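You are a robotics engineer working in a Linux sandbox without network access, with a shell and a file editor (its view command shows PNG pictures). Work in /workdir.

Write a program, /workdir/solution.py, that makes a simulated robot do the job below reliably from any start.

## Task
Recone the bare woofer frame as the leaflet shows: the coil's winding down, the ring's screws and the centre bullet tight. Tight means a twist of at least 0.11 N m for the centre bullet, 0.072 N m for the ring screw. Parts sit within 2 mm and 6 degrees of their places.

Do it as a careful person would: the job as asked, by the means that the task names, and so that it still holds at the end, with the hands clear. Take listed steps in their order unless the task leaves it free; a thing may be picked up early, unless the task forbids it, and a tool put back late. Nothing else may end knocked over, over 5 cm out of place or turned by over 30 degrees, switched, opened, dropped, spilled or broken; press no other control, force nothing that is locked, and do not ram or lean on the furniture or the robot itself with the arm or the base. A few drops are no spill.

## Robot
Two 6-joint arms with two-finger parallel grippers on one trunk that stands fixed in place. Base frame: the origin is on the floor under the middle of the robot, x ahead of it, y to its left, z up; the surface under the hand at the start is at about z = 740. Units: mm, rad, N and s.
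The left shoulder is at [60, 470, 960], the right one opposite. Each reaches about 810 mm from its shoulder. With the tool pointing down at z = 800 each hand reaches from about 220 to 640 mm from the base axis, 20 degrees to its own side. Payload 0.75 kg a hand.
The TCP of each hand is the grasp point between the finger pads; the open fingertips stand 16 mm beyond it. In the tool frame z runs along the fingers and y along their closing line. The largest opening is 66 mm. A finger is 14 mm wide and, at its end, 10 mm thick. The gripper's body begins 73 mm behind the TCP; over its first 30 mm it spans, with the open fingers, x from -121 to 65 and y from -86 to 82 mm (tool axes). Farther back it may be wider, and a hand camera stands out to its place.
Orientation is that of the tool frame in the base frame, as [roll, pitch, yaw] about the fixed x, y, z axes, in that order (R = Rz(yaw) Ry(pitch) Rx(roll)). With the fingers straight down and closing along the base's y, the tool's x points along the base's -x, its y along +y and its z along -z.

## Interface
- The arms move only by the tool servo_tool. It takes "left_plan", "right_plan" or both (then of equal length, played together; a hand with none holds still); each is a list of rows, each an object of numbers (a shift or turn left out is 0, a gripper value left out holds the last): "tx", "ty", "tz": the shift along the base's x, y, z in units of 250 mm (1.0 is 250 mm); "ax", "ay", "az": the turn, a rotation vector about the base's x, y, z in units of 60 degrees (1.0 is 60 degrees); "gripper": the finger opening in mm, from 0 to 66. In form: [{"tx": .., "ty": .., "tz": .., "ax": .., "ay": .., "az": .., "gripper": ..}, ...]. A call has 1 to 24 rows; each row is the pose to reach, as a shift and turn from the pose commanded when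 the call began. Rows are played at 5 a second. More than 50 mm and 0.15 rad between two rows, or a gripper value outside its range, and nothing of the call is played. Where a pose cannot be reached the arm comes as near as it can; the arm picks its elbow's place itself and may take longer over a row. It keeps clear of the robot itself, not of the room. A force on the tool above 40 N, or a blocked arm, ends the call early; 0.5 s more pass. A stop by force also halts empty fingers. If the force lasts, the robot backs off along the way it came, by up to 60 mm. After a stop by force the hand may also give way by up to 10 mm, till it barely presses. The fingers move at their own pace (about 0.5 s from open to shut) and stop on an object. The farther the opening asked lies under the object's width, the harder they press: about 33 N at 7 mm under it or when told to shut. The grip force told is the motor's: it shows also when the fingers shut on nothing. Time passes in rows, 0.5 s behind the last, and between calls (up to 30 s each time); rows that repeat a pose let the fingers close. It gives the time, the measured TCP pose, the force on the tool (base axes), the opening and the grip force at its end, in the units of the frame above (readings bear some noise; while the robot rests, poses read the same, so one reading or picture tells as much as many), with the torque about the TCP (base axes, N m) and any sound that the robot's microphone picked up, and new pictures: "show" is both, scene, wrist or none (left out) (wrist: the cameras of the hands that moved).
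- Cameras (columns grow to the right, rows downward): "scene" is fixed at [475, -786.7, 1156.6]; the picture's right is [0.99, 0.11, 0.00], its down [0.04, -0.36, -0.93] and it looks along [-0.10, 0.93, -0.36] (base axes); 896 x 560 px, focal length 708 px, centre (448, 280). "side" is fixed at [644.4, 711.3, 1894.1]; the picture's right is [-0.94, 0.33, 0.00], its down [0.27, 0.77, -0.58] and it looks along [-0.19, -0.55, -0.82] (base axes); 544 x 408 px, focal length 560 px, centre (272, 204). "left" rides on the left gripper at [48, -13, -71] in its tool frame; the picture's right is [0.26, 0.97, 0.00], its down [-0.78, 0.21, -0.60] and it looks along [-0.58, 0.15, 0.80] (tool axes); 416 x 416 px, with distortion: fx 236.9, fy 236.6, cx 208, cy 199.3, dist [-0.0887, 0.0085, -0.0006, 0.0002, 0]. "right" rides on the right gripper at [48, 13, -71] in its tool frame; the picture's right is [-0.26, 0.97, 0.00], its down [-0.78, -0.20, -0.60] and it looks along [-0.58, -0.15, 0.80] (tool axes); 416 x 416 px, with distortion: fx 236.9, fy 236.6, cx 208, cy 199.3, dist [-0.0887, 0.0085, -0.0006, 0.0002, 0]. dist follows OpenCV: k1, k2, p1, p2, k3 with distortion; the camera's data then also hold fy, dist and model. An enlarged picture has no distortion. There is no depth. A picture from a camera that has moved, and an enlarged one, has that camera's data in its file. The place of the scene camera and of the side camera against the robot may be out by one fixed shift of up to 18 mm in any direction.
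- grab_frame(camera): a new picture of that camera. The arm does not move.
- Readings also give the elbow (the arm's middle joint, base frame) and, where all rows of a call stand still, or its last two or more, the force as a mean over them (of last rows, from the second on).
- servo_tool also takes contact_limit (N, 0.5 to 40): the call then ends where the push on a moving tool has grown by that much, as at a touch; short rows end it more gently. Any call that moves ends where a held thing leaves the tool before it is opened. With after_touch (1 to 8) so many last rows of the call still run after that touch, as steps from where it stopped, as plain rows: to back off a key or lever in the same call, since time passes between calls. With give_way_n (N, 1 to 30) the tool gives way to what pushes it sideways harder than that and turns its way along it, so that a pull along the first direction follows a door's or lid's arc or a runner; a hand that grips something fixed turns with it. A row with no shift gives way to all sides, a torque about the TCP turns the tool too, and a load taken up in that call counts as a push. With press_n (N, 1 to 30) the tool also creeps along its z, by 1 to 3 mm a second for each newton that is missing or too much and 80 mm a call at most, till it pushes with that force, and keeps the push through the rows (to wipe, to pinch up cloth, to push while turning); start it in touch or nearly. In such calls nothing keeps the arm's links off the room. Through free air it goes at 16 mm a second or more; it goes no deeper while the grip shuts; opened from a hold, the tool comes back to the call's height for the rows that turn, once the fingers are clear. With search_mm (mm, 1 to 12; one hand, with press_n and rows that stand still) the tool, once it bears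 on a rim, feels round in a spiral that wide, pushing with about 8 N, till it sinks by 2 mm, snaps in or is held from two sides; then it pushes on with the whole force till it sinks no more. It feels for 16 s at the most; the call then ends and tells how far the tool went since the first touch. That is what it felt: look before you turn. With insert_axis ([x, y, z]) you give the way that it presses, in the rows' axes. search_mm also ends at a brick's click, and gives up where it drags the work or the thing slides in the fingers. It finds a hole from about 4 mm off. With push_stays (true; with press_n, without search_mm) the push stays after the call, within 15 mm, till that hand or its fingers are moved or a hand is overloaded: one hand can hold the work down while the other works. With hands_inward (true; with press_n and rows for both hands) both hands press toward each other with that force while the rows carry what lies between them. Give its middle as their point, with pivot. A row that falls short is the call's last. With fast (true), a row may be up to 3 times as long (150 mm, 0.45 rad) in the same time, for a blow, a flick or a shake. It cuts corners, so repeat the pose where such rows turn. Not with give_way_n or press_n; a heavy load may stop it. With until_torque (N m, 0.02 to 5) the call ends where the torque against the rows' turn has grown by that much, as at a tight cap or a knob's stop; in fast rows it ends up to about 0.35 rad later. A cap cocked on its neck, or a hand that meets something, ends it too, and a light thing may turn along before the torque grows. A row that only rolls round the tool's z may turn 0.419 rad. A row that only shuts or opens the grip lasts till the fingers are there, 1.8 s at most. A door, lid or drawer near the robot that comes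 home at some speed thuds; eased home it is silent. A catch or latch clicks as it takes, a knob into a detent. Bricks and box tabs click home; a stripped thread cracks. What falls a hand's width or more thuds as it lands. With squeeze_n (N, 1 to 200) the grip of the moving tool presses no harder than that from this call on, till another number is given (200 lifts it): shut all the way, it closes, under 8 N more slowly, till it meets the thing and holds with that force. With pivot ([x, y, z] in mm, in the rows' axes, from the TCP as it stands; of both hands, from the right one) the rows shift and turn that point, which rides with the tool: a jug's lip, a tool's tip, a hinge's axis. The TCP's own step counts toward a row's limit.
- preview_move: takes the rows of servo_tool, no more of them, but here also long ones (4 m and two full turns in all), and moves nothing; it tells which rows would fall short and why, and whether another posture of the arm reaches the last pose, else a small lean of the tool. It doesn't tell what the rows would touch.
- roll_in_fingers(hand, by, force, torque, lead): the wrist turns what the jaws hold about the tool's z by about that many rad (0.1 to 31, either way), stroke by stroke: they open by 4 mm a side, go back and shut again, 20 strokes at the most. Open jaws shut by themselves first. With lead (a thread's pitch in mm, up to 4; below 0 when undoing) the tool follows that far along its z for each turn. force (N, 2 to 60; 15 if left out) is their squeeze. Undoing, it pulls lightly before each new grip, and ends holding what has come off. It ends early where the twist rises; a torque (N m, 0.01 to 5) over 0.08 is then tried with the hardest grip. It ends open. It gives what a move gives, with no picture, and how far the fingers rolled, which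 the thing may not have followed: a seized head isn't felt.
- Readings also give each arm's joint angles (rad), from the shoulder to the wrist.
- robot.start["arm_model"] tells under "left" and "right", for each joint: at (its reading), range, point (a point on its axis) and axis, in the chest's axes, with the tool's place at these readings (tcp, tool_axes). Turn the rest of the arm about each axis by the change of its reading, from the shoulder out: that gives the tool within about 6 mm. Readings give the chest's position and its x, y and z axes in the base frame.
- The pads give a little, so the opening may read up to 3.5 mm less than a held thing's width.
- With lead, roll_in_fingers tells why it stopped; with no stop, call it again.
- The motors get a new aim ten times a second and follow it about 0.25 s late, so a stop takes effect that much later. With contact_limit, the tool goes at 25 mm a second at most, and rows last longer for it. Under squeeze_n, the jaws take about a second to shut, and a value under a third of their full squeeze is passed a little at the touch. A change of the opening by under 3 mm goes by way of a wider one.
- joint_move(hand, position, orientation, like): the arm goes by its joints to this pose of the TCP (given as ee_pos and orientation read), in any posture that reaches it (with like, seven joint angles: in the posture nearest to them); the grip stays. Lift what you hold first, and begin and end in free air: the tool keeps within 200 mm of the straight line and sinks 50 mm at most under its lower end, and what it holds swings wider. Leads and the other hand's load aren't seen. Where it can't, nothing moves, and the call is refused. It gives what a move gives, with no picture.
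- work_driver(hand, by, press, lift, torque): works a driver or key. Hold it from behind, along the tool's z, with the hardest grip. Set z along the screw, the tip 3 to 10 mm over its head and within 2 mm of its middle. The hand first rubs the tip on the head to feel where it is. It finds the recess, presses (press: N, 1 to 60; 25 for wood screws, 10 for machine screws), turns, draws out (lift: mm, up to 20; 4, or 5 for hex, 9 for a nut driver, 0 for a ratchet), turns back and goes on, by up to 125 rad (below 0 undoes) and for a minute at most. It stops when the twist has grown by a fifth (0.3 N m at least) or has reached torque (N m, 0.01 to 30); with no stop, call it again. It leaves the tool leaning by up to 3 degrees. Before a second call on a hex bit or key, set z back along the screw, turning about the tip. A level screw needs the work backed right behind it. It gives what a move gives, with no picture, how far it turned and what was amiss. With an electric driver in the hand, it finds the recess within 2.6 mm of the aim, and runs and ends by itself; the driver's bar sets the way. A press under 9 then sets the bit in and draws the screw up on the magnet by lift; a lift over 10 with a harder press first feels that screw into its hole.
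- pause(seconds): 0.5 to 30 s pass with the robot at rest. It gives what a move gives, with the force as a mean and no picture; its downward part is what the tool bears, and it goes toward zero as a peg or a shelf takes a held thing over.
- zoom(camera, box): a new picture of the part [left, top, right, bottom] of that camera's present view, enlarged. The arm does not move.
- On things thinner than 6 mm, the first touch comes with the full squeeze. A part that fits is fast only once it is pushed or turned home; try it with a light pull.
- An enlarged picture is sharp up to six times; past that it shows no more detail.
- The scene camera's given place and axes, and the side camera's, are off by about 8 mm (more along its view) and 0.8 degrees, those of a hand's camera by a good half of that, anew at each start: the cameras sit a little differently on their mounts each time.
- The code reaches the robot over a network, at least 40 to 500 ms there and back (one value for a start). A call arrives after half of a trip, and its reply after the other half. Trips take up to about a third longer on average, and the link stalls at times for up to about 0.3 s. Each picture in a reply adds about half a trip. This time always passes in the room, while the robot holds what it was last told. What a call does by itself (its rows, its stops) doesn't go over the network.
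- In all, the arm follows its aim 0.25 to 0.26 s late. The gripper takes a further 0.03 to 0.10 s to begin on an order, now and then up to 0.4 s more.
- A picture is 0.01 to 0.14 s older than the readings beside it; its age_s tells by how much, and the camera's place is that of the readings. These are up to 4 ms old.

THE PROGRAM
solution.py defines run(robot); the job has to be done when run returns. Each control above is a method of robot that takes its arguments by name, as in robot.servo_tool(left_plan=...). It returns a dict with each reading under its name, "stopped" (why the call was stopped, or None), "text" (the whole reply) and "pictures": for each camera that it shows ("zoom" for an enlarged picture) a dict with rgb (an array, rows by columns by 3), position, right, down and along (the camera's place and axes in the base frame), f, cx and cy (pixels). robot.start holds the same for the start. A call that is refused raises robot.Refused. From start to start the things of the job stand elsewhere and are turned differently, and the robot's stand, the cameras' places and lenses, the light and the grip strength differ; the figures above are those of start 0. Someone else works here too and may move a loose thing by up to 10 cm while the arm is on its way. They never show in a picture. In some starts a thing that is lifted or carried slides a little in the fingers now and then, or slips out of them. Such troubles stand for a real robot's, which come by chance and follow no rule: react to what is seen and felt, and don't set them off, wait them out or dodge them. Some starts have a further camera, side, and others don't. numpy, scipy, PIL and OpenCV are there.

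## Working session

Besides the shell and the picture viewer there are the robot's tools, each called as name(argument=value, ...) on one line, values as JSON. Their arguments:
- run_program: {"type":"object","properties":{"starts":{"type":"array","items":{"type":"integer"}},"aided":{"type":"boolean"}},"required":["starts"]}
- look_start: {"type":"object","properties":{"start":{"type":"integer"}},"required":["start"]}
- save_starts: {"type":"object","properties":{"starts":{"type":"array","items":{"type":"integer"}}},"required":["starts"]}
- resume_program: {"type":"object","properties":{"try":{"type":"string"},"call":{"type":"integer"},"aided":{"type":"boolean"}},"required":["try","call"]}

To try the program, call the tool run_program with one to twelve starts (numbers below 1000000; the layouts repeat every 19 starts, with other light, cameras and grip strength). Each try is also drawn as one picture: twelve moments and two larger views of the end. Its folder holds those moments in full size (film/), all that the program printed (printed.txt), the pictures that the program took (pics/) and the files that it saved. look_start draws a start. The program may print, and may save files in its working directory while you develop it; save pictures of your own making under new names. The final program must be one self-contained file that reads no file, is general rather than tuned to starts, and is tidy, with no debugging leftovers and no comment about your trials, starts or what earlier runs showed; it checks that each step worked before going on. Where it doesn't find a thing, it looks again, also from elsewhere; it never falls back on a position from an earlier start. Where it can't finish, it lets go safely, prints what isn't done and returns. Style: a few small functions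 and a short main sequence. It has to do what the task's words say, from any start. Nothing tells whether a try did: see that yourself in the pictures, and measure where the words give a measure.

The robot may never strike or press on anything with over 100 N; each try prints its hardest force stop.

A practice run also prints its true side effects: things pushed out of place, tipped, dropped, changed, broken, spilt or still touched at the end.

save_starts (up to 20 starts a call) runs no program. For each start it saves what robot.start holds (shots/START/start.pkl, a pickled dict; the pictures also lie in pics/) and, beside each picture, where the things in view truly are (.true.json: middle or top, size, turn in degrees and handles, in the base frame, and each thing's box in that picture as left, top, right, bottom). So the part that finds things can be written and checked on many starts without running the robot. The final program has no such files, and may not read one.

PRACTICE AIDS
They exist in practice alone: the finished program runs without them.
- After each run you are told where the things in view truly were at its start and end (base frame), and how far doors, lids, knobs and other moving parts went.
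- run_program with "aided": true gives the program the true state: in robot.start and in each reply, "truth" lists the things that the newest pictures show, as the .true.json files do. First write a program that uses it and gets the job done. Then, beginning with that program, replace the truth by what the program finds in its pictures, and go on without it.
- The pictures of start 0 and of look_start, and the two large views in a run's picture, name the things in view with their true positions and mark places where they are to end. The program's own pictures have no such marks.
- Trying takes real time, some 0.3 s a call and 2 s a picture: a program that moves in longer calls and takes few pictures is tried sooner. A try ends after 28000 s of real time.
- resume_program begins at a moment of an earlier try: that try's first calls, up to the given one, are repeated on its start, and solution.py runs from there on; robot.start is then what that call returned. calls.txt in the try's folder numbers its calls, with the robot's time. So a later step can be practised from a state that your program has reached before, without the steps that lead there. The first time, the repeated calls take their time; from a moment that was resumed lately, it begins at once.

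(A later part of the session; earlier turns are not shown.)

View /workdir/v/scenes0.png

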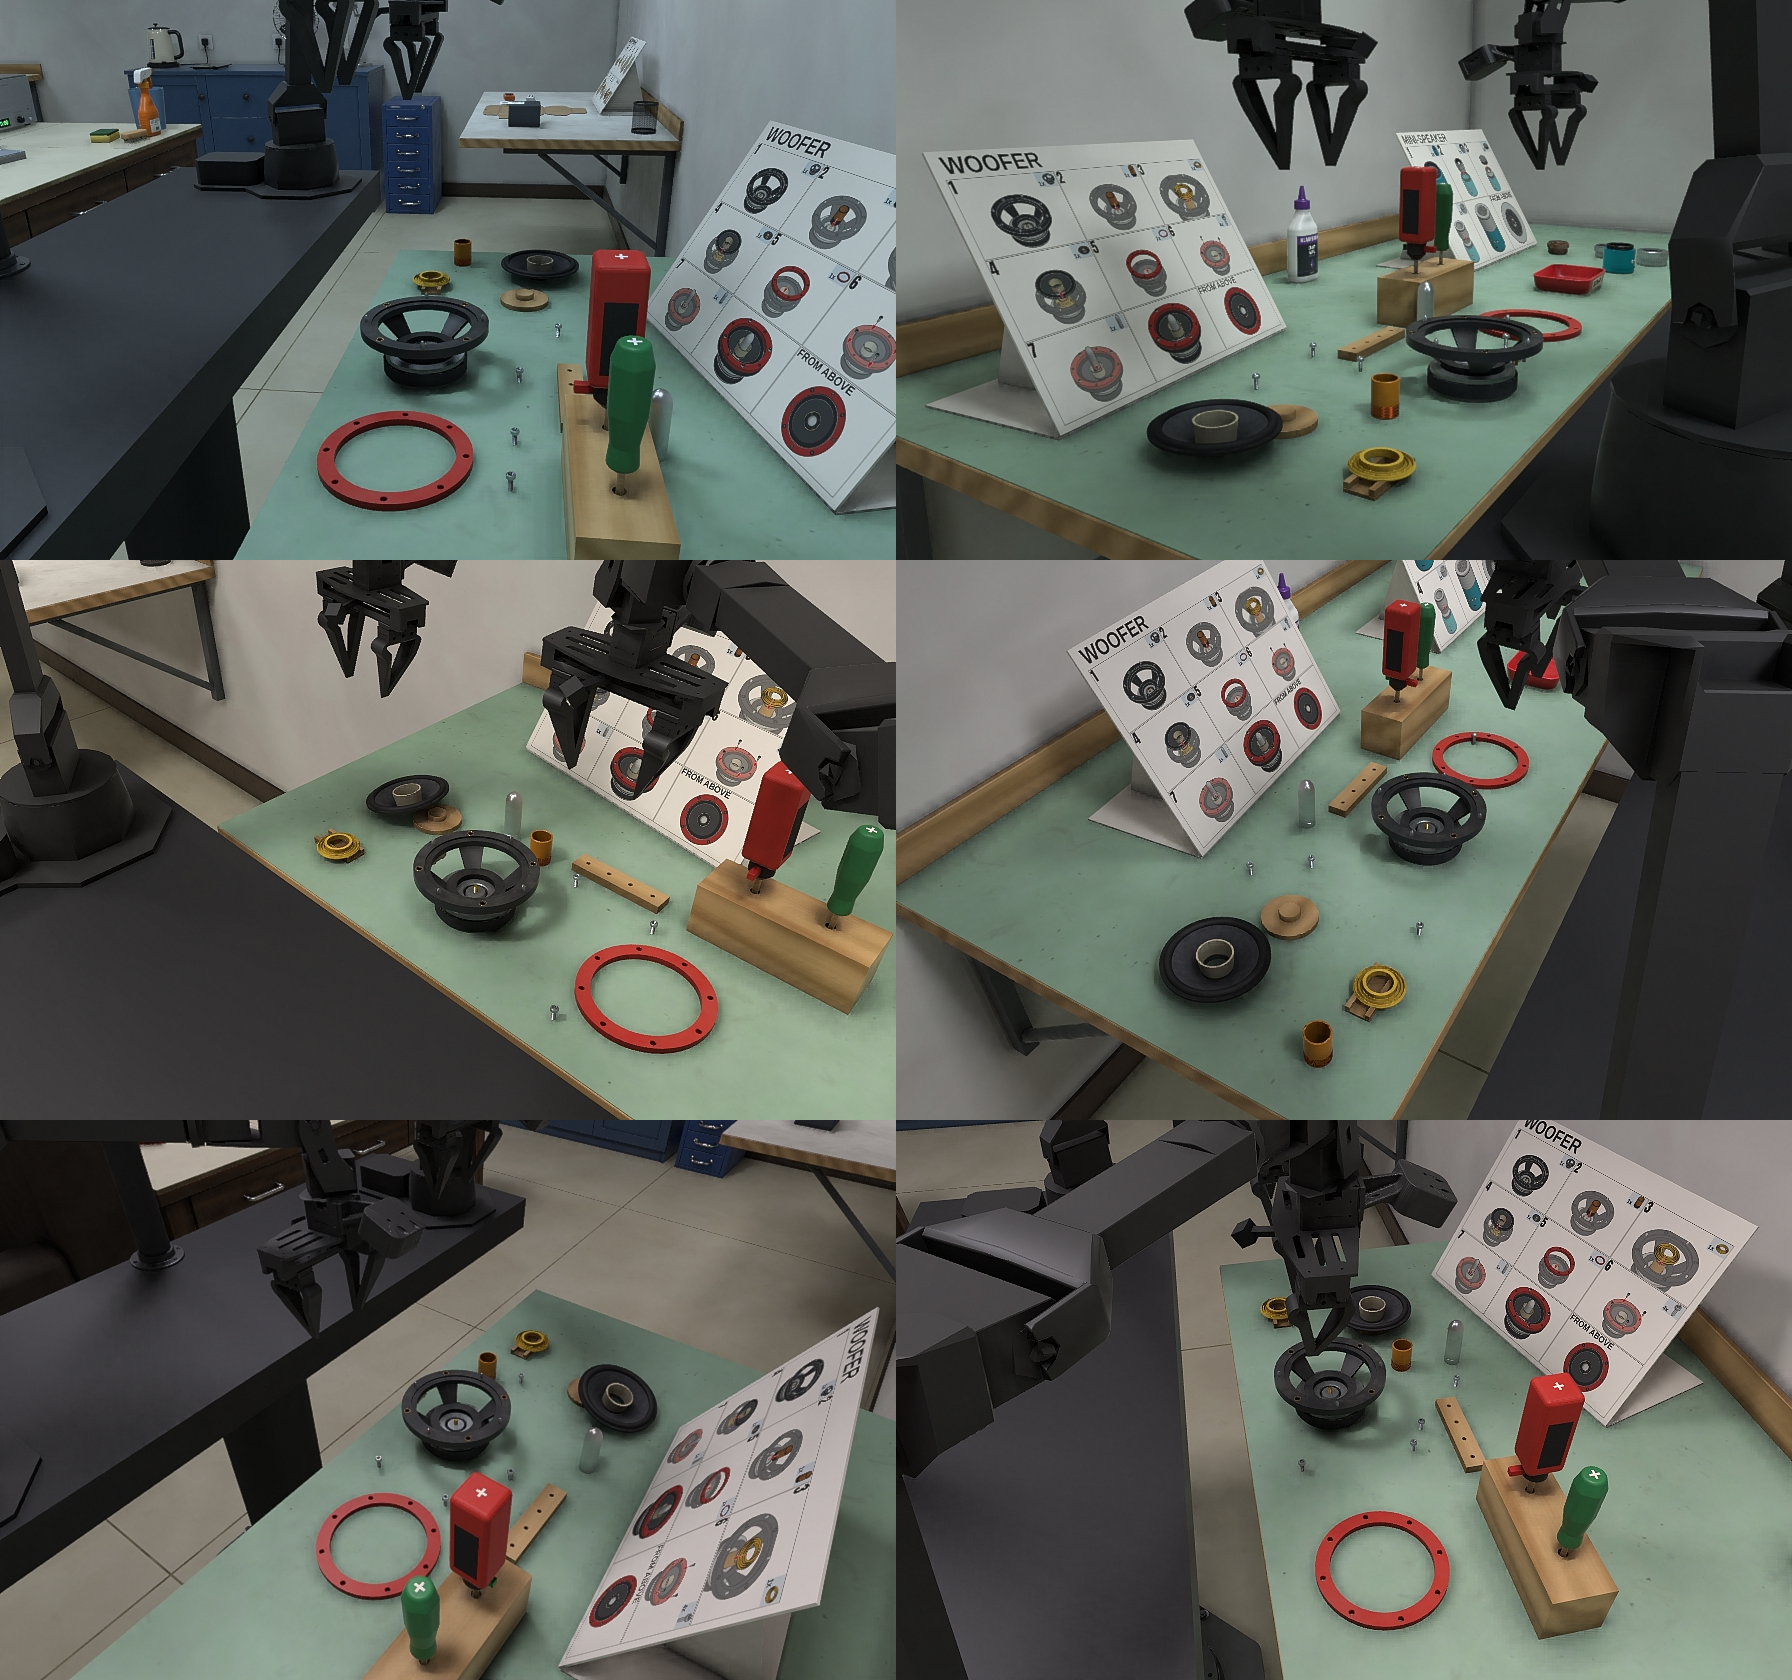

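View /workdir/v/scenes1.png

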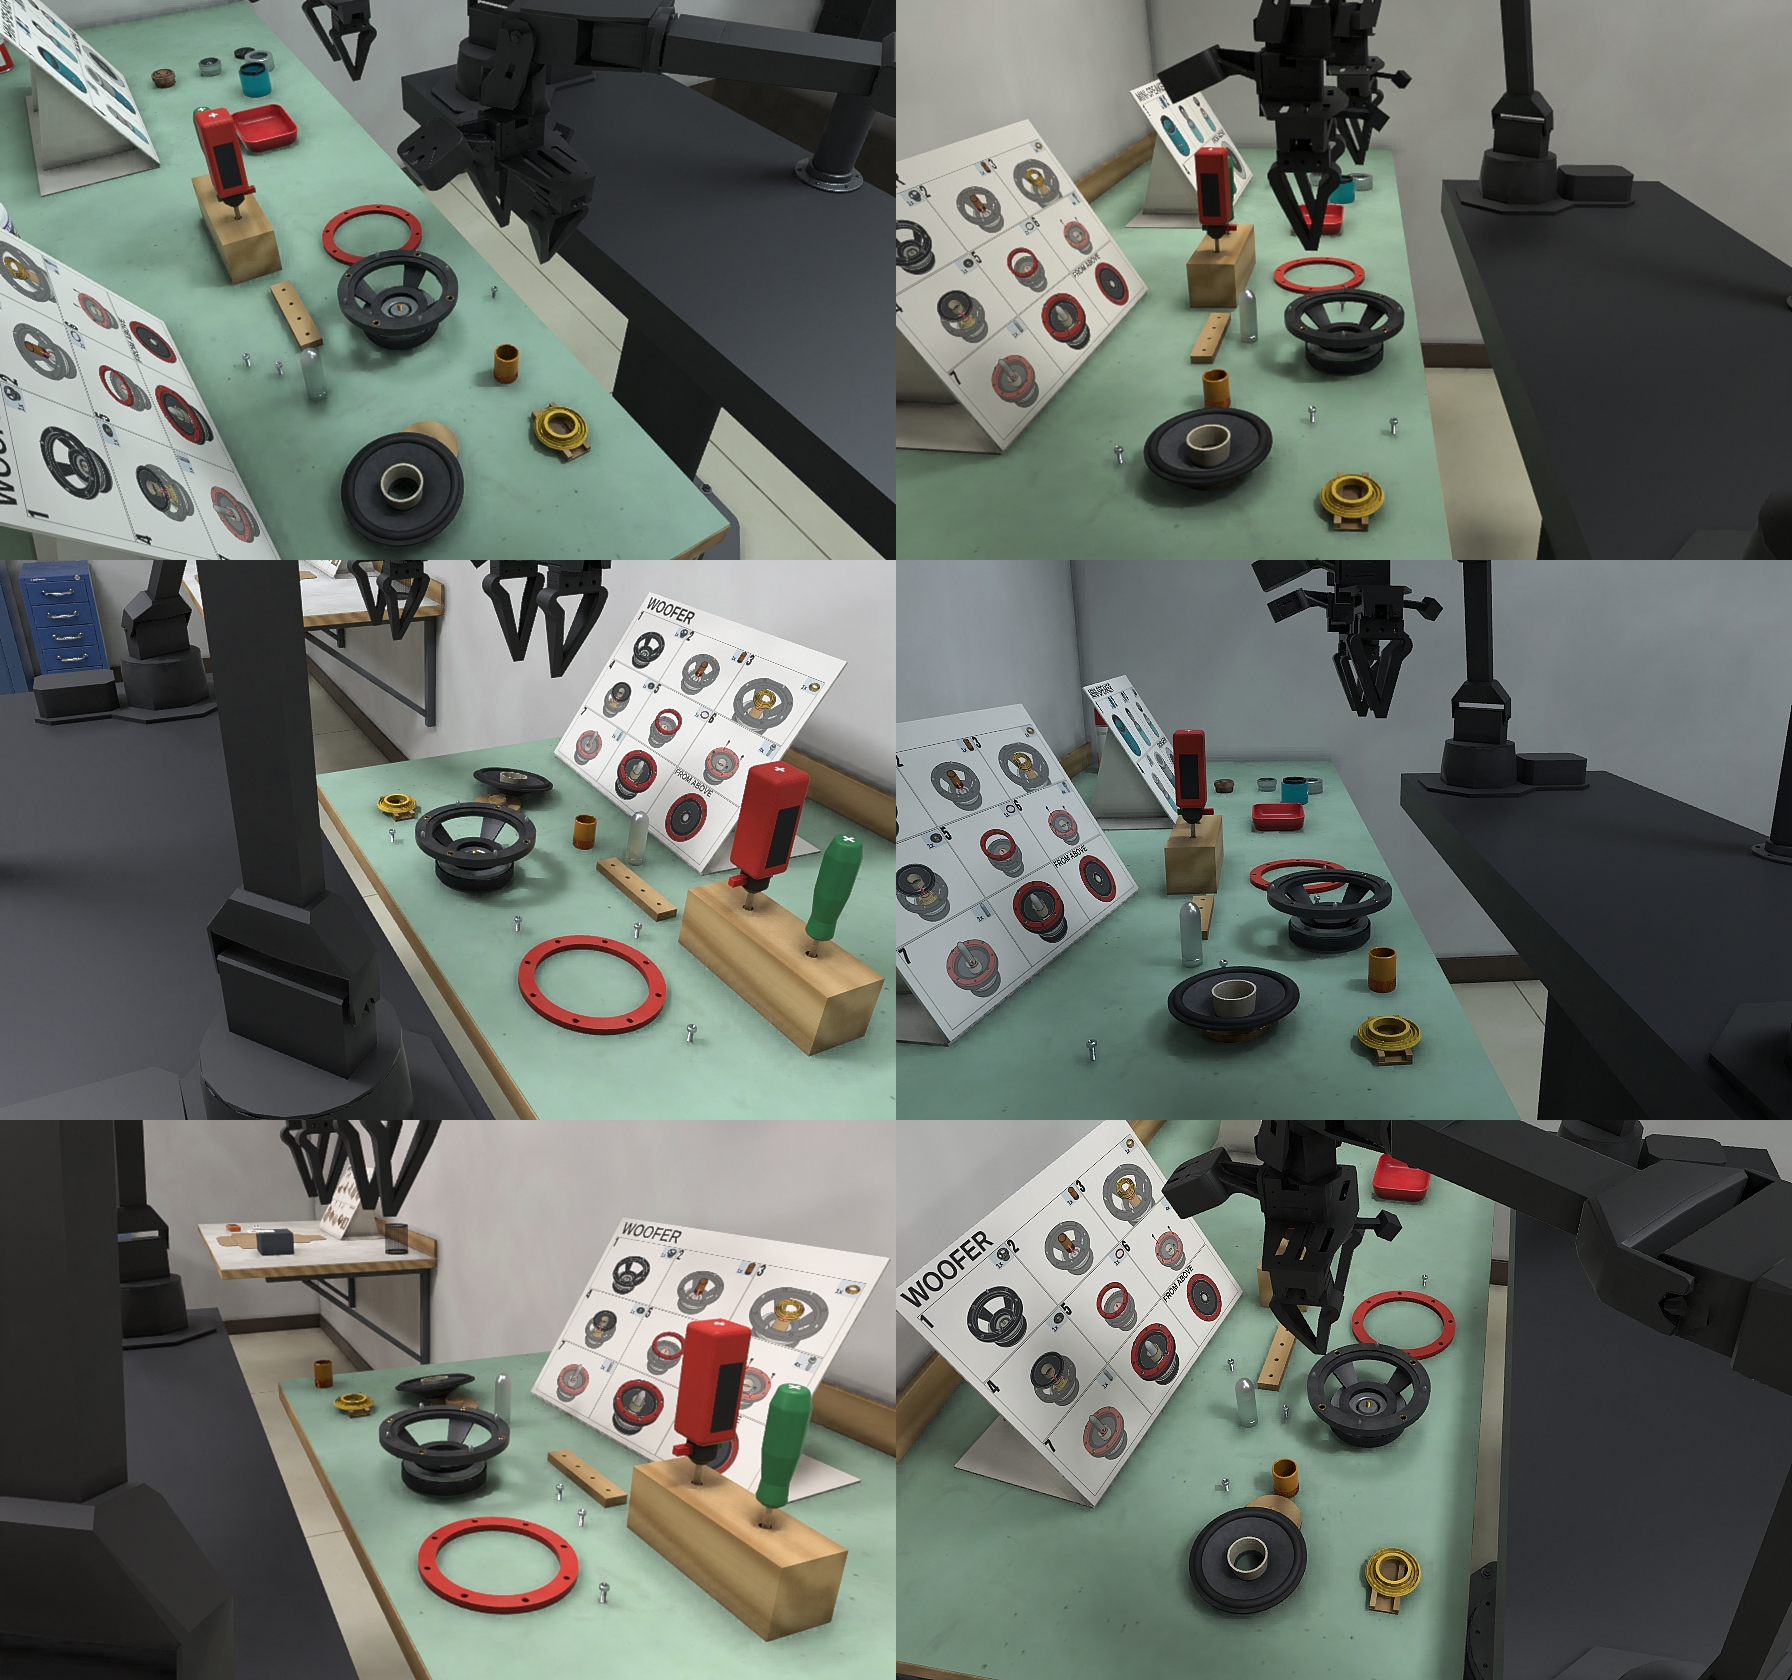

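View /workdir/v/scenes2.png

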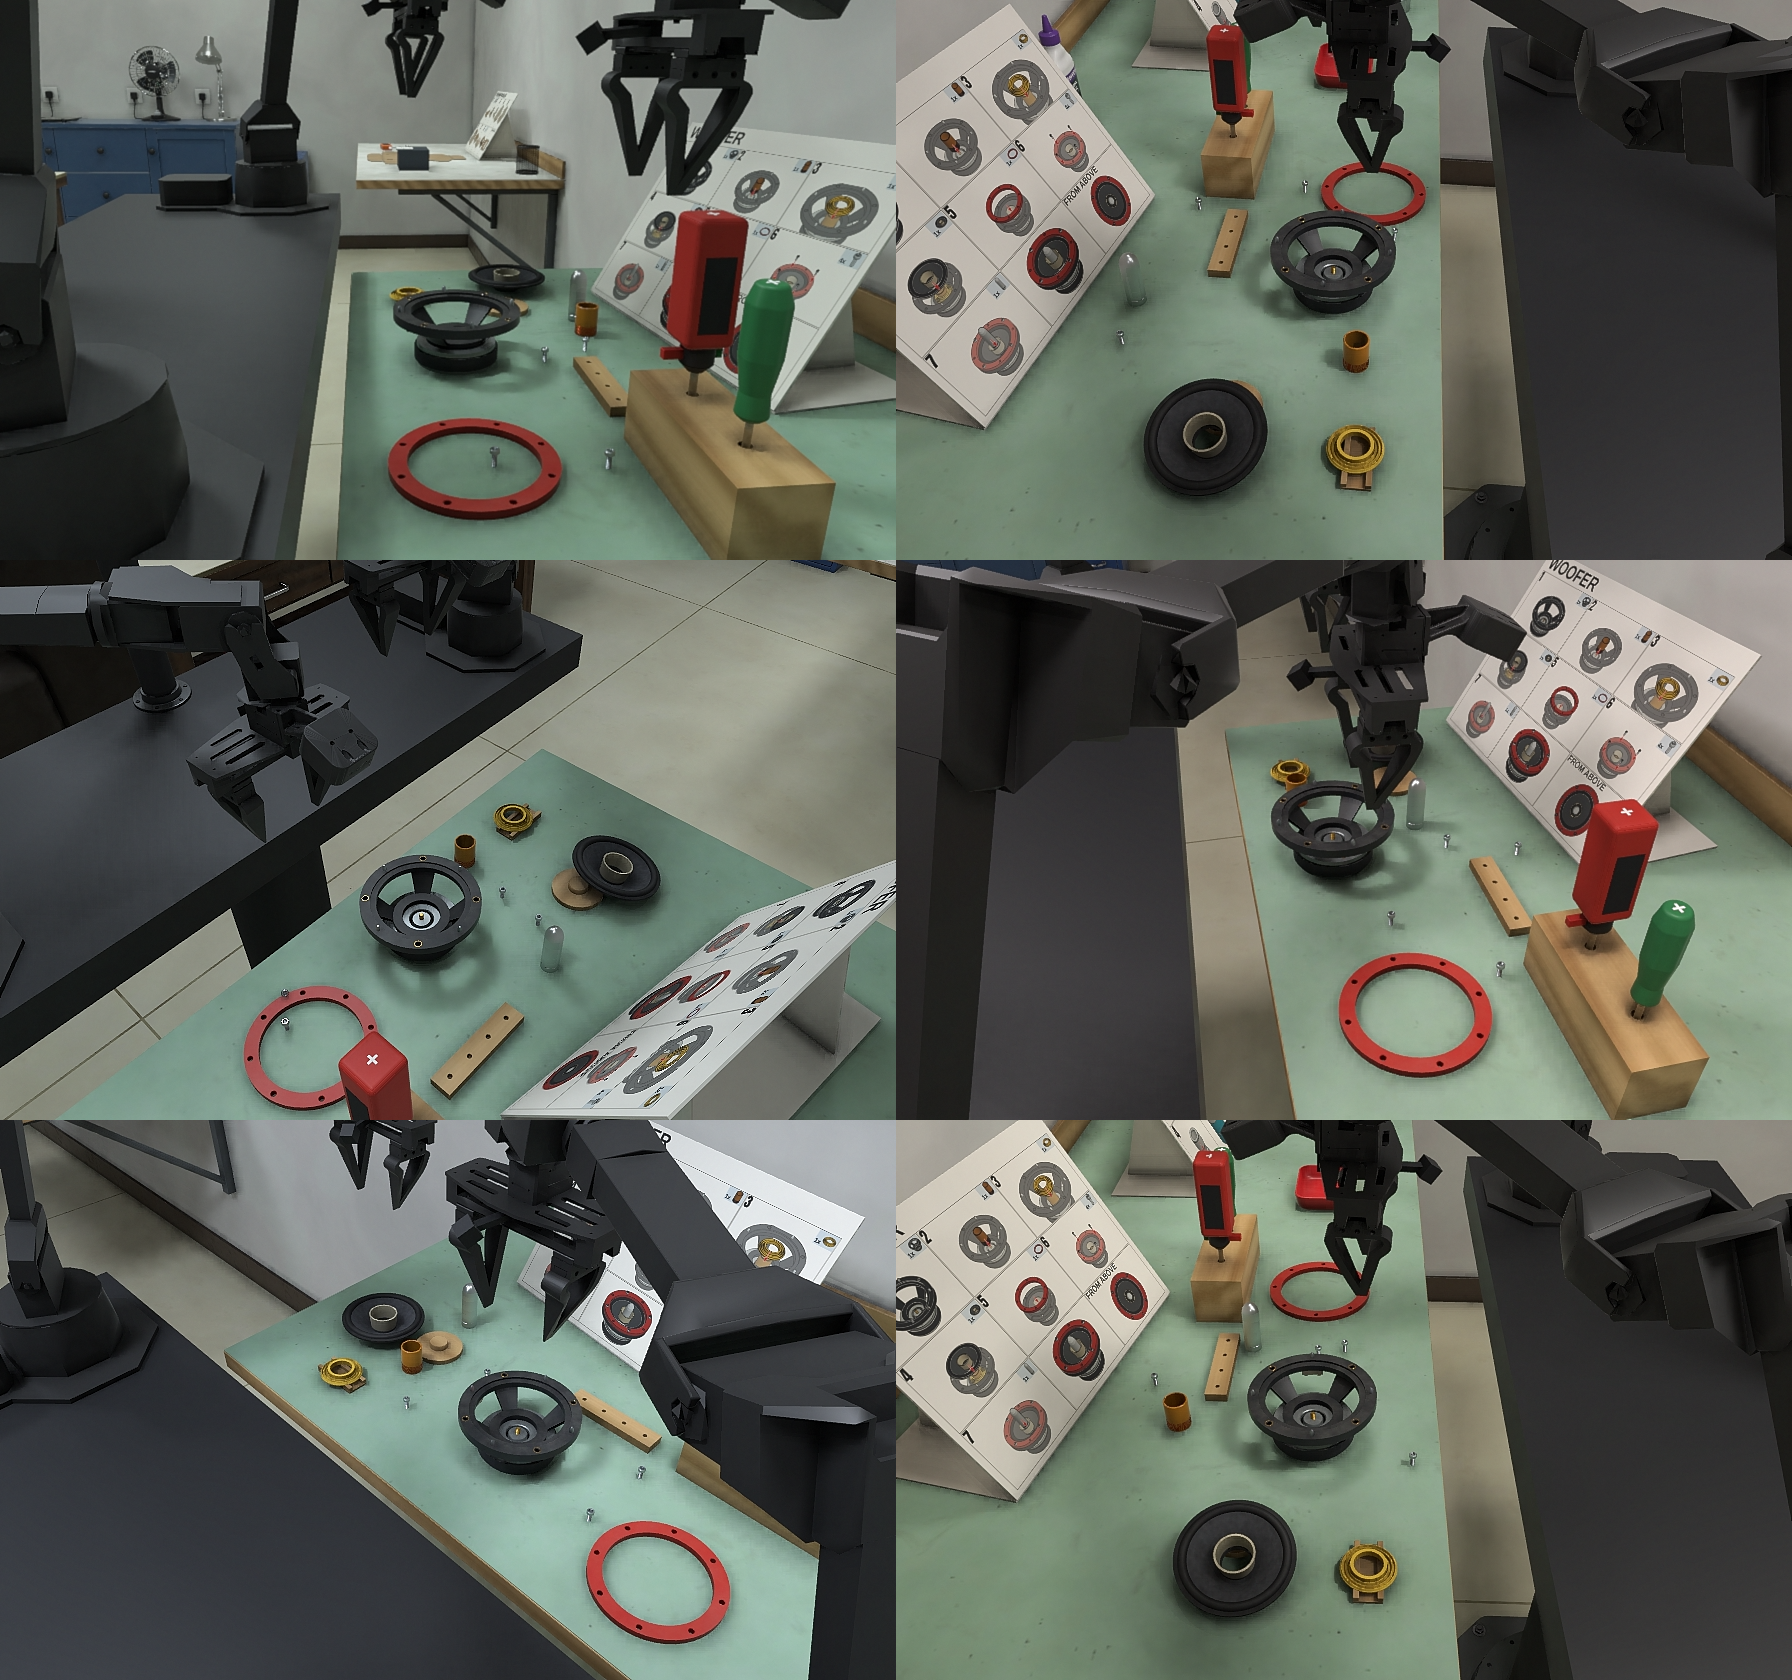

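```bash
cd /workdir; cat > solution.py <<'E'
import numpy as np
from PIL import Image
def run(robot):
    print([m for m in dir(robot) if not m.startswith('_')])
    boxes=[(20,140,400,440),(40,170,170,260),(150,165,270,250),(240,160,350,240),(70,250,210,340),(190,230,300,310),(270,220,370,290),(130,320,250,410),(220,290,340,380),(290,270,390,350),
           (500,300,660,410),(240,385,430,480),(435,435,535,510),(455,360,525,430),(500,270,560,330),(480,150,580,280)]
    for b in boxes:
        r=robot.zoom(camera='scene',box=list(b))
        p=r['pictures']['zoom']
        print(b,p['rgb'].shape,p['f'],p['cx'],p['cy'],r['clock'] if 'clock' in r else None)
    print(r['text'])
    print(r.keys())
    r=robot.zoom(camera='left',box=[100,100,200,200])
    p=r['pictures']['zoom']
    print({k:(v.shape if k=='rgb' else v) for k,v in p.items()})
    r=robot.zoom(camera='left',box=[0,0,416,416])
    p=r['pictures']['zoom']
    print({k:(v.shape if k=='rgb' else v) for k,v in p.items()})
    r=robot.grab_frame(camera='left')
    p=r['pictures']['left']
    print({k:(v.shape if k=='rgb' else v) for k,v in p.items()})
    print(r['text'])
E
```

```text
(no output)
```

run_program(starts=[1], aided=true)

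```text
start 1: the program ran to its end; ended at 8 s after 19 calls; force stops 0; side effects: none; picture: runs/002_start1/film.png
truly, at the start (base frame, mm): bare woofer frame middle [359.0, 81.0, 776.0], turned -102.0 degrees; voice coil middle [403.0, 203.0, 760.0], turned -100.0 degrees; spider ring middle [338.0, 323.0, 754.0], turned -87.0 degrees; paper cone middle [495.0, 355.0, 754.0], turned -139.0 degrees; clamp ring middle [392.0, -195.0, 744.0], turned 4.0 degrees; centre bullet middle [504.0, -91.0, 777.0], turned -97.0 degrees; ring screw middle [574.0, 85.0, 749.0], turned -17.0 degrees; ring screw middle [382.0, -83.0, 749.0], turned 5.0 degrees; ring screw middle [560.0, 216.0, 749.0], turned -150.0 degrees; ring screw middle [494.0, 101.0, 749.0], turned 118.0 degrees; electric cross screwdriver middle [549.0, -148.0, 899.0], turned -90.0 degrees; way bar (green end pushed in: it drives in; red: o middle [544.0, -148.0, 848.0], slid to 5.0 (shut -5.0, open 5.0); cross screwdriver middle [550.0, -234.0, 841.0], turned -90.0 degrees; electric cross screwdriver shaft middle [550.0, -148.0, 795.0], turned to -0.0 degrees (shut 0.0, open 360.0); leaflet middle [746.0, 225.0, 873.0], turned -84.0 degrees
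truly, at the end (base frame, mm): bare woofer frame middle [359.0, 81.0, 776.0], turned -102.0 degrees; voice coil middle [403.0, 203.0, 760.0], turned -100.0 degrees; spider ring middle [338.0, 323.0, 754.0], turned -87.0 degrees; paper cone middle [495.0, 355.0, 754.0], turned -139.0 degrees; clamp ring middle [392.0, -195.0, 744.0], turned 4.0 degrees; centre bullet middle [504.0, -91.0, 777.0], turned -97.0 degrees; ring screw middle [574.0, 85.0, 749.0], turned -17.0 degrees; ring screw middle [382.0, -83.0, 749.0], turned 5.0 degrees; ring screw middle [560.0, 216.0, 749.0], turned -150.0 degrees; ring screw middle [494.0, 101.0, 749.0], turned 118.0 degrees; electric cross screwdriver middle [549.0, -148.0, 899.0], turned -90.0 degrees; way bar (green end pushed in: it drives in; red: o middle [544.0, -148.0, 848.0], slid to 5.0 (shut -5.0, open 5.0); cross screwdriver middle [550.0, -234.0, 841.0], turned -90.0 degrees; electric cross screwdriver shaft middle [550.0, -148.0, 795.0], turned to -0.0 degrees (shut 0.0, open 360.0); leaflet middle [746.0, 225.0, 873.0], turned -84.0 degrees
truly, parts that move: way bar (green end pushed in: it drives in; red: o slides from -5 (shut) to 5 (open) mm: 5 at the start, 5 to 5 on the way, 5 at the end; electric cross screwdriver shaft turns from 0 (shut) to 360 (open) degrees: -0 at the start, -0 to -0 on the way, -0 at the end
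['Refused', 'start']
(20, 140, 400, 440) (560, 896, 3) 1436.0 836.3 261.3 None
(40, 170, 170, 260) (560, 896, 3) 4786.7 2582.2 684.4 None
(150, 165, 270, 250) (560, 896, 3) 5068.3 2016.0 757.6 None
(240, 160, 350, 240) (560, 896, 3) 5385.1 1519.0 840.0 None
(70, 250, 210, 340) (560, 896, 3) 4786.7 2364.4 186.7 None
(190, 230, 300, 310) (560, 896, 3) 5385.1 1869.0 350.0 None
(270, 220, 370, 290) (560, 896, 3) 6154.3 1472.0 480.0 None
(130, 320, 250, 410) (560, 896, 3) 4786.7 2053.3 -248.9 None
(220, 290, 340, 380) (560, 896, 3) 4786.7 1493.3 -62.2 None
(290, 270, 390, 350) (560, 896, 3) 5385.1 1204.0 70.0 None
(500, 300, 660, 410) (560, 896, 3) 3916.4 -224.0 -101.8 None
(240, 385, 430, 480) (560, 896, 3) 3627.8 980.9 -439.2 None
(435, 435, 535, 510) (560, 896, 3) 5744.1 171.7 -1157.3 None
(455, 360, 525, 430) (560, 896, 3) 6154.3 112.0 -640.0 None
(500, 270, 560, 330) (560, 896, 3) 7180.1 -317.3 93.3 None
(480, 150, 580, 280) (560, 896, 3) 3313.9 94.8 560.0 None
4.31 times; it has an f, cx and cy of its own
dict_keys(['stopped', 'text', '4.31 times; it has an f, cx and cy of its own', 'truth', 'pictures'])
{'position': array([ 373.3,  297.5, 1083. ]), 'right': array([-0.2553,  0.9668,  0.0054]), 'down': array([0.78  , 0.2026, 0.592 ]), 'along': array([ 0.5712,  0.1554, -0.8059]), 'f': 948.2, 'cx': 447.7, 'cy': 412.5, 'age_s': 0.028, 'rgb': (416, 416, 3)}
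{'position': array([ 373.3,  297.5, 1083. ]), 'right': array([-0.2553,  0.9668,  0.0054]), 'down': array([0.78  , 0.2026, 0.592 ]), 'along': array([ 0.5712,  0.1553, -0.8059]), 'f': 199.1, 'cx': 208.1, 'cy': 196.9, 'age_s': 0.047, 'rgb': (416, 416, 3)}
{'position': array([ 373.3,  297.5, 1083. ]), 'right': array([-0.2553,  0.9668,  0.0053]), 'down': array([0.78  , 0.2026, 0.592 ]), 'along': array([ 0.5712,  0.1553, -0.806 ]), 'f': 236.9, 'cx': 208.0, 'cy': 199.3, 'fy': 236.6, 'dist': array([-0.0887,  0.0085, -0.0006,  0.0002,  0.    ]), 'model': 'radial', 'age_s': 0.023, 'rgb': (416, 416, 3)}
taken
```

```bash
cd /workdir; ls -R runs | head -80; cat runs/002_start1/calls.txt; cat > mont.py <<'E'
import sys
from PIL import Image, ImageDraw
def mont(files,out,cols=3,w=600,labels=True):
    ims=[Image.open(f).convert('RGB') if isinstance(f,str) else Image.fromarray(f) for f in files]
    ims=[i.resize((w,int(i.height*w/i.width)),Image.LANCZOS) for i in ims]
    h=max(i.height for i in ims); rows=(len(ims)+cols-1)//cols
    M=Image.new('RGB',(w*cols,h*rows))
    for k,i in enumerate(ims):
        if labels and isinstance(files[k],str): ImageDraw.Draw(i).text((3,3),files[k].split('/')[-1],fill=(255,255,0))
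        M.paste(i,((k%cols)*w,(k//cols)*h))
    M.save(out)
if __name__=='__main__':
    mont(sys.argv[4:],sys.argv[1],int(sys.argv[2]),int(sys.argv[3]))
E
```

```text
runs:
002_start1

runs/002_start1:
calls.txt
film
film.png
pics
printed.txt
solution.py

runs/002_start1/film:
00_0s.png
01_0s.png
02_0s.png
03_5s.png
04_5s.png
05_5s.png
06_5s.png
07_5s.png
08_5s.png
09_8s.png
10_8s.png
11_8s.png

runs/002_start1/pics:
000_left.json
000_left.png
000_right.json
000_right.png
000_scene.json
000_scene.png
000_side.json
000_side.png
001_zoom.json
001_zoom.png
002_zoom.json
002_zoom.png
003_zoom.json
003_zoom.png
004_zoom.json
004_zoom.png
005_zoom.json
005_zoom.png
006_zoom.json
006_zoom.png
007_zoom.json
007_zoom.png
008_zoom.json
008_zoom.png
009_zoom.json
009_zoom.png
010_zoom.json
010_zoom.png
011_zoom.json
011_zoom.png
012_zoom.json
012_zoom.png
014_zoom.json
014_zoom.png
015_zoom.json
015_zoom.png
016_zoom.json
016_zoom.png
017_zoom.json
017_zoom.png
018_zoom.json
018_zoom.png
019_zoom.json
019_zoom.png
020_left.json
020_left.png
1 0.2 s zoom
2 0.7 s zoom
3 1.1 s zoom
4 1.5 s zoom
5 1.9 s zoom
6 2.3 s zoom
7 2.8 s zoom
8 3.2 s zoom
9 3.6 s zoom
10 4.1 s zoom
11 4.6 s zoom
12 5.0 s zoom
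13 5.5 s zoom
14 5.9 s zoom
15 6.3 s zoom
16 6.7 s zoom
17 7.1 s zoom
18 7.6 s zoom
19 8.0 s grab_frame
```

```bash
cd /workdir; P=runs/002_start1/pics; python3 mont.py v/a.png 3 600 $P/00[2-9]_zoom.png $P/010_zoom.png;  python3 mont.py v/b.png 2 800 $P/01[1-7]_zoom.png
```

```text
(no output)
```

View /workdir/v/a.png

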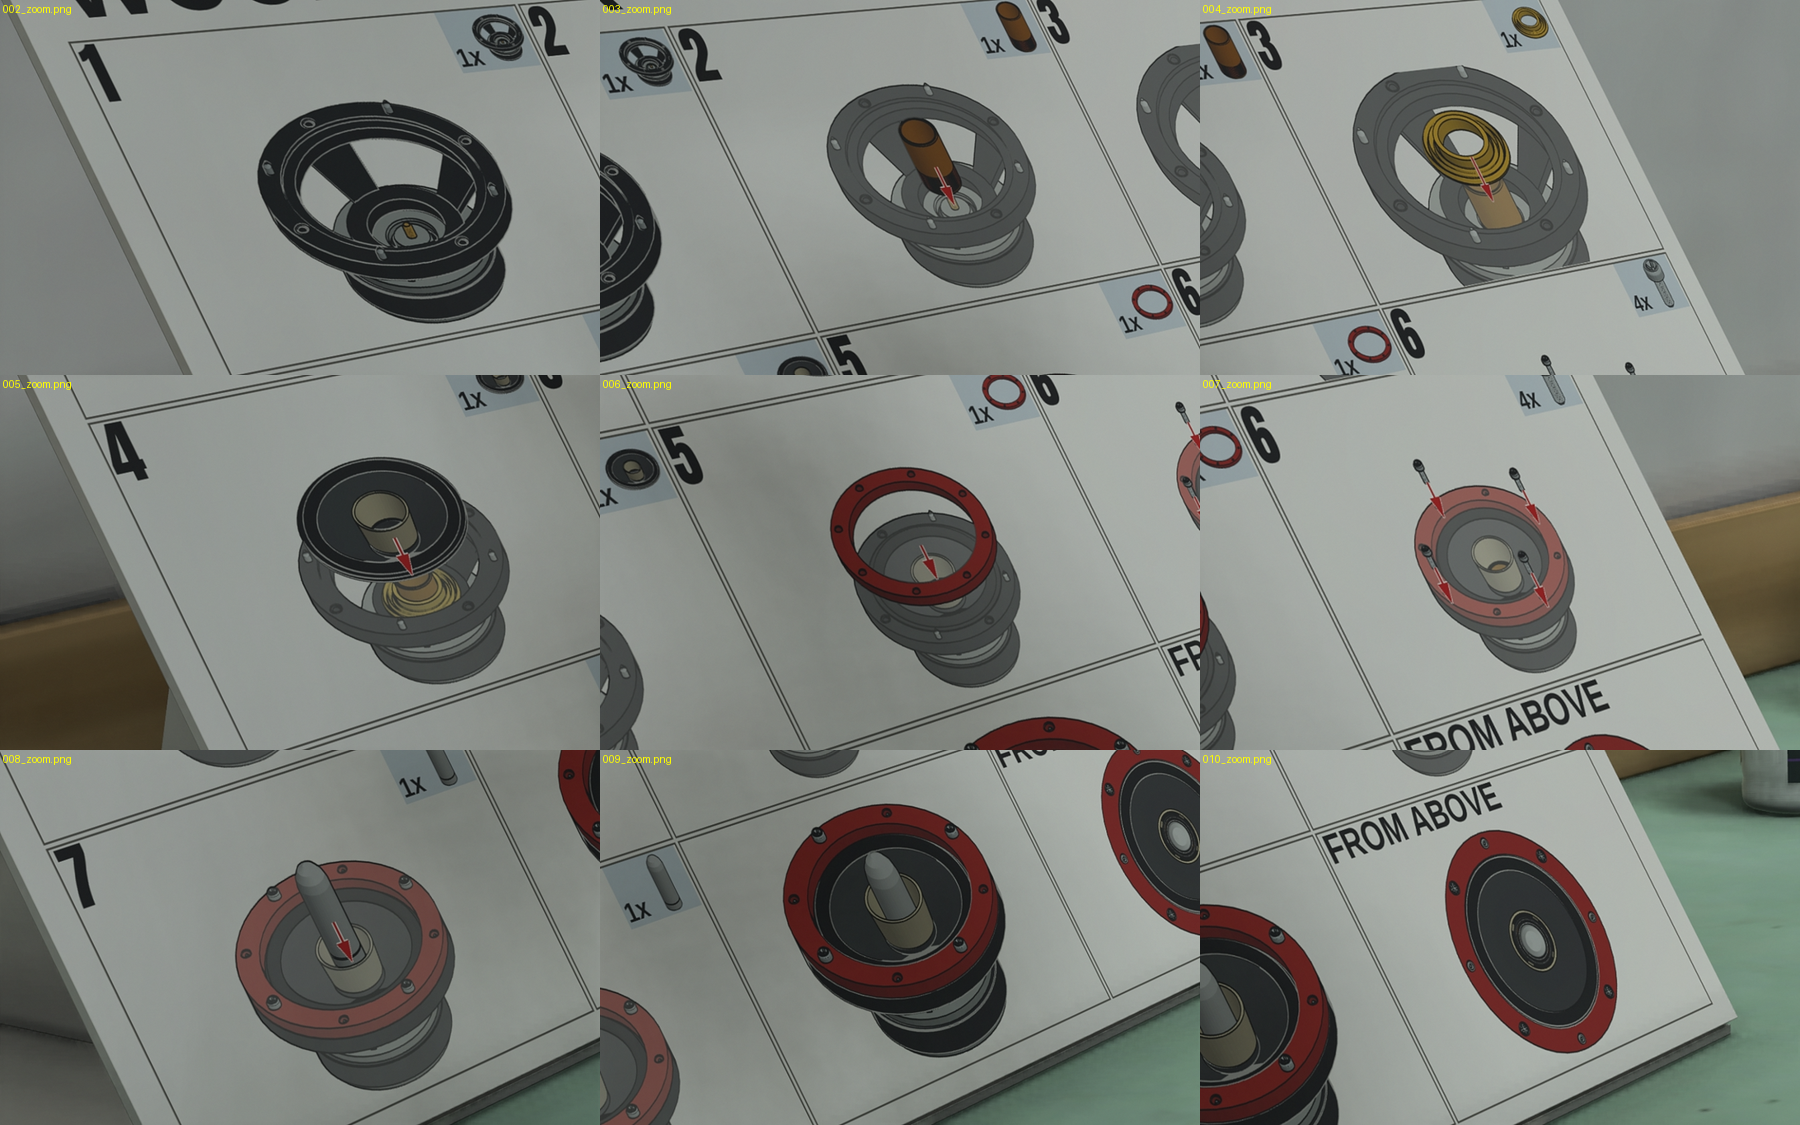

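View /workdir/v/b.png

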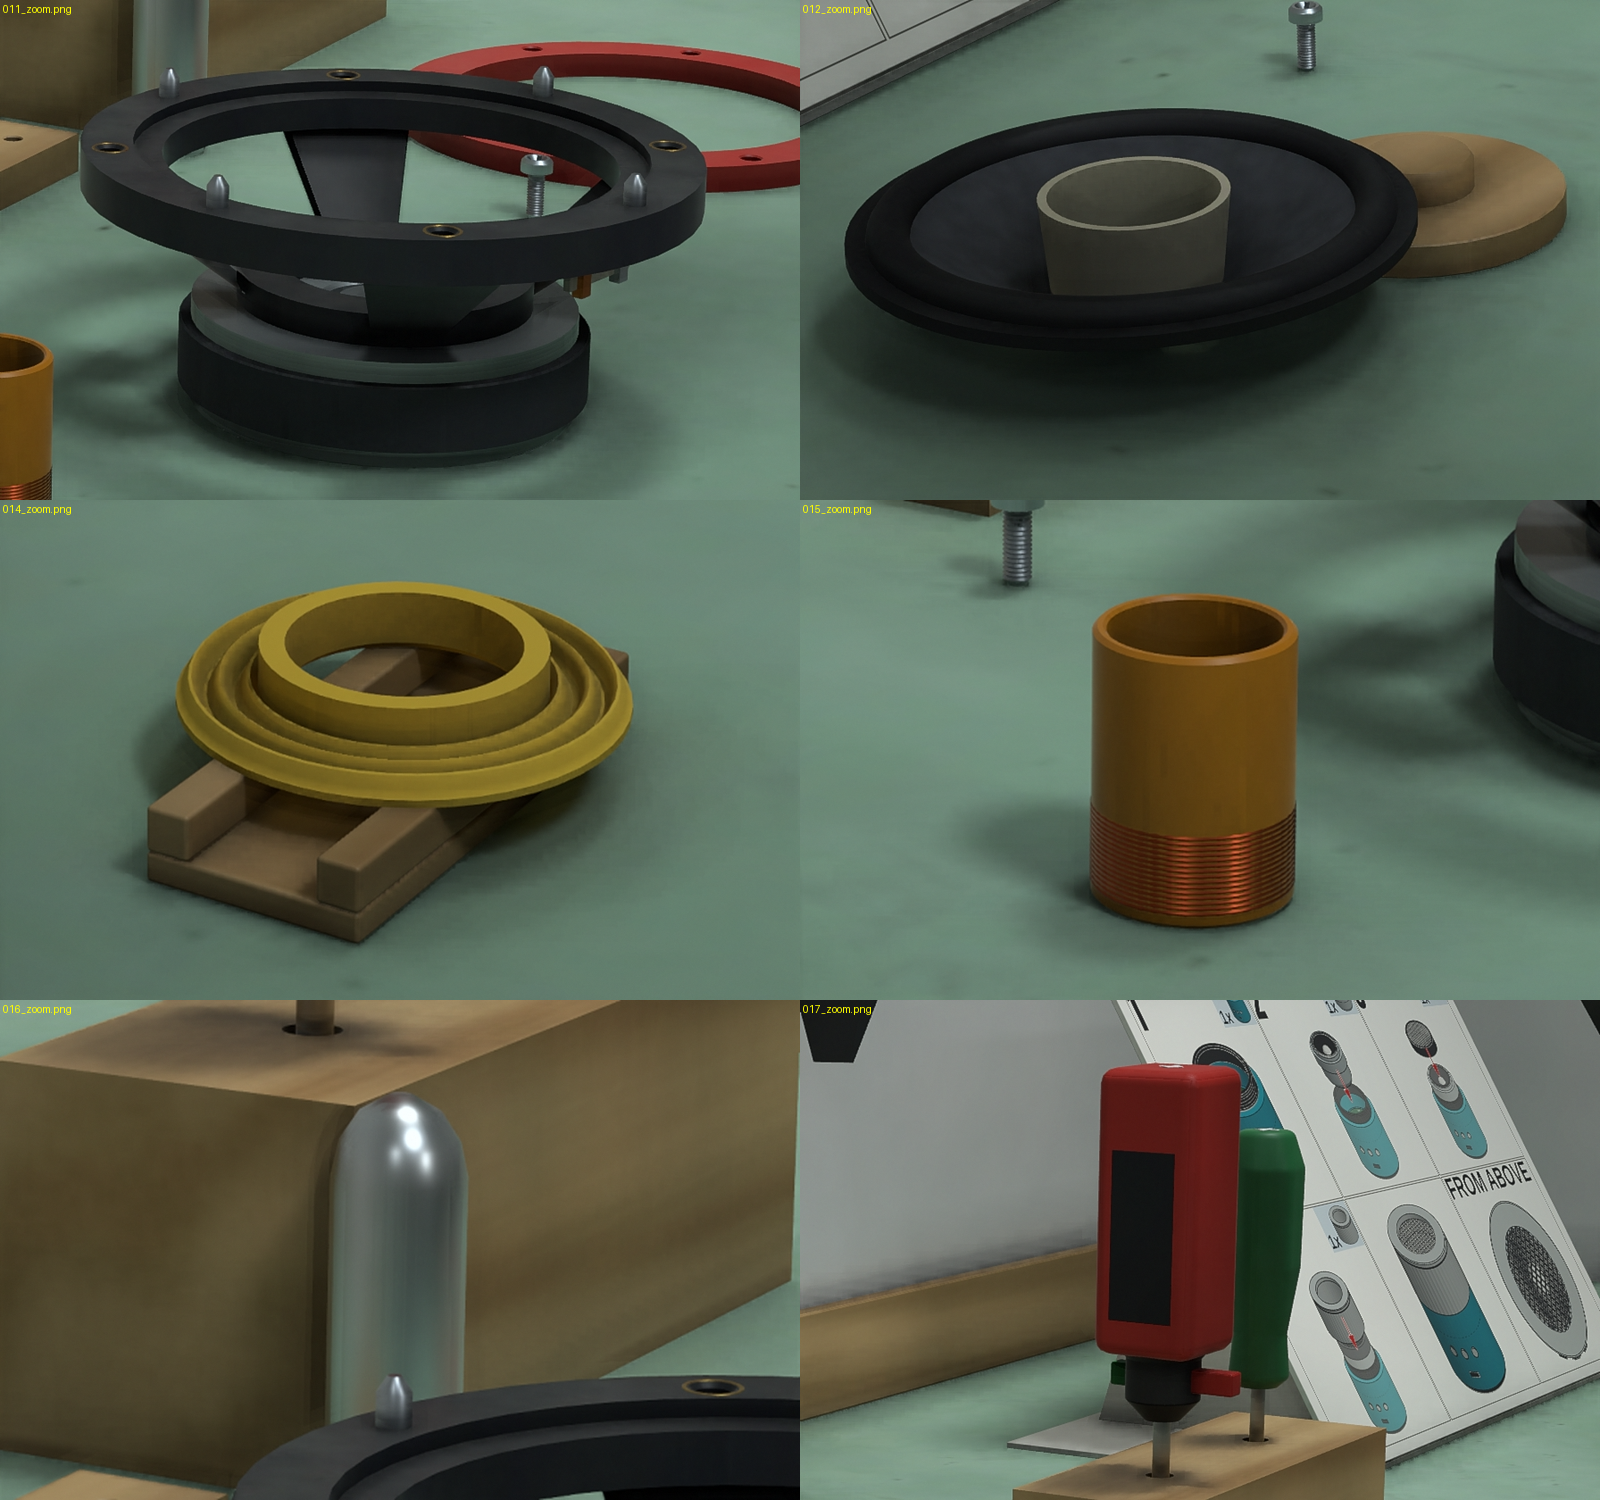

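```bash
cd /workdir; mkdir -p dev; cat > dev/base.py <<'E'
import numpy as np, pickle, time
from scipy.spatial.transform import Rotation as Rot
np.set_printoptions(precision=2,suppress=True,linewidth=200)
class Rec:
    def __init__(s,robot):
        s.r=robot; s.log=[('start',{},s.strip(robot.start))]; s.start=robot.start; s.Refused=robot.Refused; s.last=dict(robot.start)
    def strip(s,r):
        d=dict(r)
        if 'pictures' in d: d['pictures']={c:{k:v for k,v in p.items() if k!='rgb'} for c,p in d['pictures'].items()}
        return d
    def __getattr__(s,n):
        def f(**k):
            r=getattr(s.r,n)(**k); s.log.append((n,k,s.strip(r))); s.last.update(r); return r
        return f
    def save(s): pickle.dump(s.log,open('log.pkl','wb'))
def pose(R,h):
    return np.array(R.last[h+'_ee_pos']),Rot.from_euler('xyz',R.last[h+'_orientation']).as_matrix()
SH={'left':np.array([60,470,960.]),'right':np.array([60,-470,960.])}
def down(yaw,tilt=0):
    return Rot.from_euler('z',yaw).as_matrix()@Rot.from_euler('y',-tilt).as_matrix()@np.diag([-1.,1,-1])
def rows(dp,dr,step=30,turn=.12,hold=0,grip=None):
    n=int(max(1,np.ceil(np.linalg.norm(dp)/step),np.ceil(np.linalg.norm(dr)/turn)))
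    out=[]
    for i in list(range(1,n+1))+[n]*hold:
        a=dp*i/n/250; b=dr*i/n/(np.pi/3)
        out.append(dict(tx=float(a[0]),ty=float(a[1]),tz=float(a[2]),ax=float(b[0]),ay=float(b[1]),az=float(b[2])))
        if grip is not None: out[-1]['gripper']=grip
    return out
def shift(R,h,dp,dr=(0,0,0),step=30,hold=0,grip=None,**k):
    return R.servo_tool(**{h+'_plan':rows(np.array(dp,float),np.array(dr,float),step=step,hold=hold,grip=grip)},**k)
def goto(R,h,p,M,n=1,**k):
    for i in range(n):
        p0,M0=pose(R,h)
        r=shift(R,h,np.array(p)-p0,Rot.from_matrix(M@M0.T).as_rotvec(),**k)
    return r
def thing(R,name):
    return [t for t in R.start['truth'] if t['name']==name]
def cam(R,h):
    p,M=pose(R,h); s=-1 if h=='left' else 1
    Rc=np.array([[-s*.26,.97,0],[-.78,-s*.205,-.595],[-.578,-s*.153,.803]])
    return p+M@np.array([48,s*13,-71.]),Rc@M.T
def zoom_at(R,h,X,rad):
    c,Rc=cam(R,h); v=Rc@(np.array(X)-c); u=v[:2]/v[2]; r2=u@u
    px=u*(1-.0887*r2+.0085*r2*r2)*236.9+[208,199.3]; w=min(207,rad/v[2]*236.9)
    px=np.clip(px,w,416-w)
    return R.zoom(camera=h,box=[float(px[0]-w),float(px[1]-w),float(px[0]+w),float(px[1]+w)])
def brief(R,h,tag=''):
    p,M=pose(R,h); l=R.last
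    print(tag,'t',l['clock'],p,'z',np.degrees(M[:2,2]),'F',l[h+'_wrist_force'],'M',l[h+'_moment'],'q',l[h+'_joint angles'],'w',l[h+'_gripper_width'],l[h+'_finger_force'],l['stopped'])
E
cat > dev/e1.py <<'E'
def run(robot):
    R=Rec(robot); h='left'
    try:
        F=np.array(thing(R,'bare woofer frame')[0]['centre']); F[2]=806
        az=np.arctan2(*(F-SH[h])[1::-1])
        r=goto(R,h,F+[0,0,150],down(az)); print(r['text']); brief(R,h,'first')
        for i in range(3):
            goto(R,h,F+[0,0,150],down(az)); brief(R,h,'corr')
        R.grab_frame(camera=h)
        u=np.array([np.cos(az),np.sin(az),0])
        for dz,back in ((150,110),(100,70),(50,40),(25,0)):
            goto(R,h,F+[0,0,dz]-u*back,down(az),n=2); brief(R,h,f'dz{dz}')
            R.grab_frame(camera=h)
            zoom_at(R,h,F,100); zoom_at(R,h,F-[0,0,35],35)
        R.zoom(camera='scene',box=[420,150,740,400])
        goto(R,h,F+[170,80,60],down(az,.3),n=2); brief(R,h,'free')
        for g in (66,30,9,0):
            shift(R,h,[0,0,0],grip=g,hold=3); brief(R,h,f'g{g}')
            R.grab_frame(camera=h)
            R.zoom(camera=h,box=[140,110,280,250])
        goto(R,h,F+[0,0,80],down(az),n=2); brief(R,h,'over')
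        for ax in range(3):
            for sg in (1,-1):
                for i in range(10):
                    d=np.zeros(3); d[ax]=sg
                    shift(R,h,d); brief(R,h,f'step{ax}{sg}')
        R.pause(seconds=3); brief(R,h,'pause')
    finally:
        R.save()
E
cat dev/base.py dev/e1.py > solution.py
```

```text
(no output)
```

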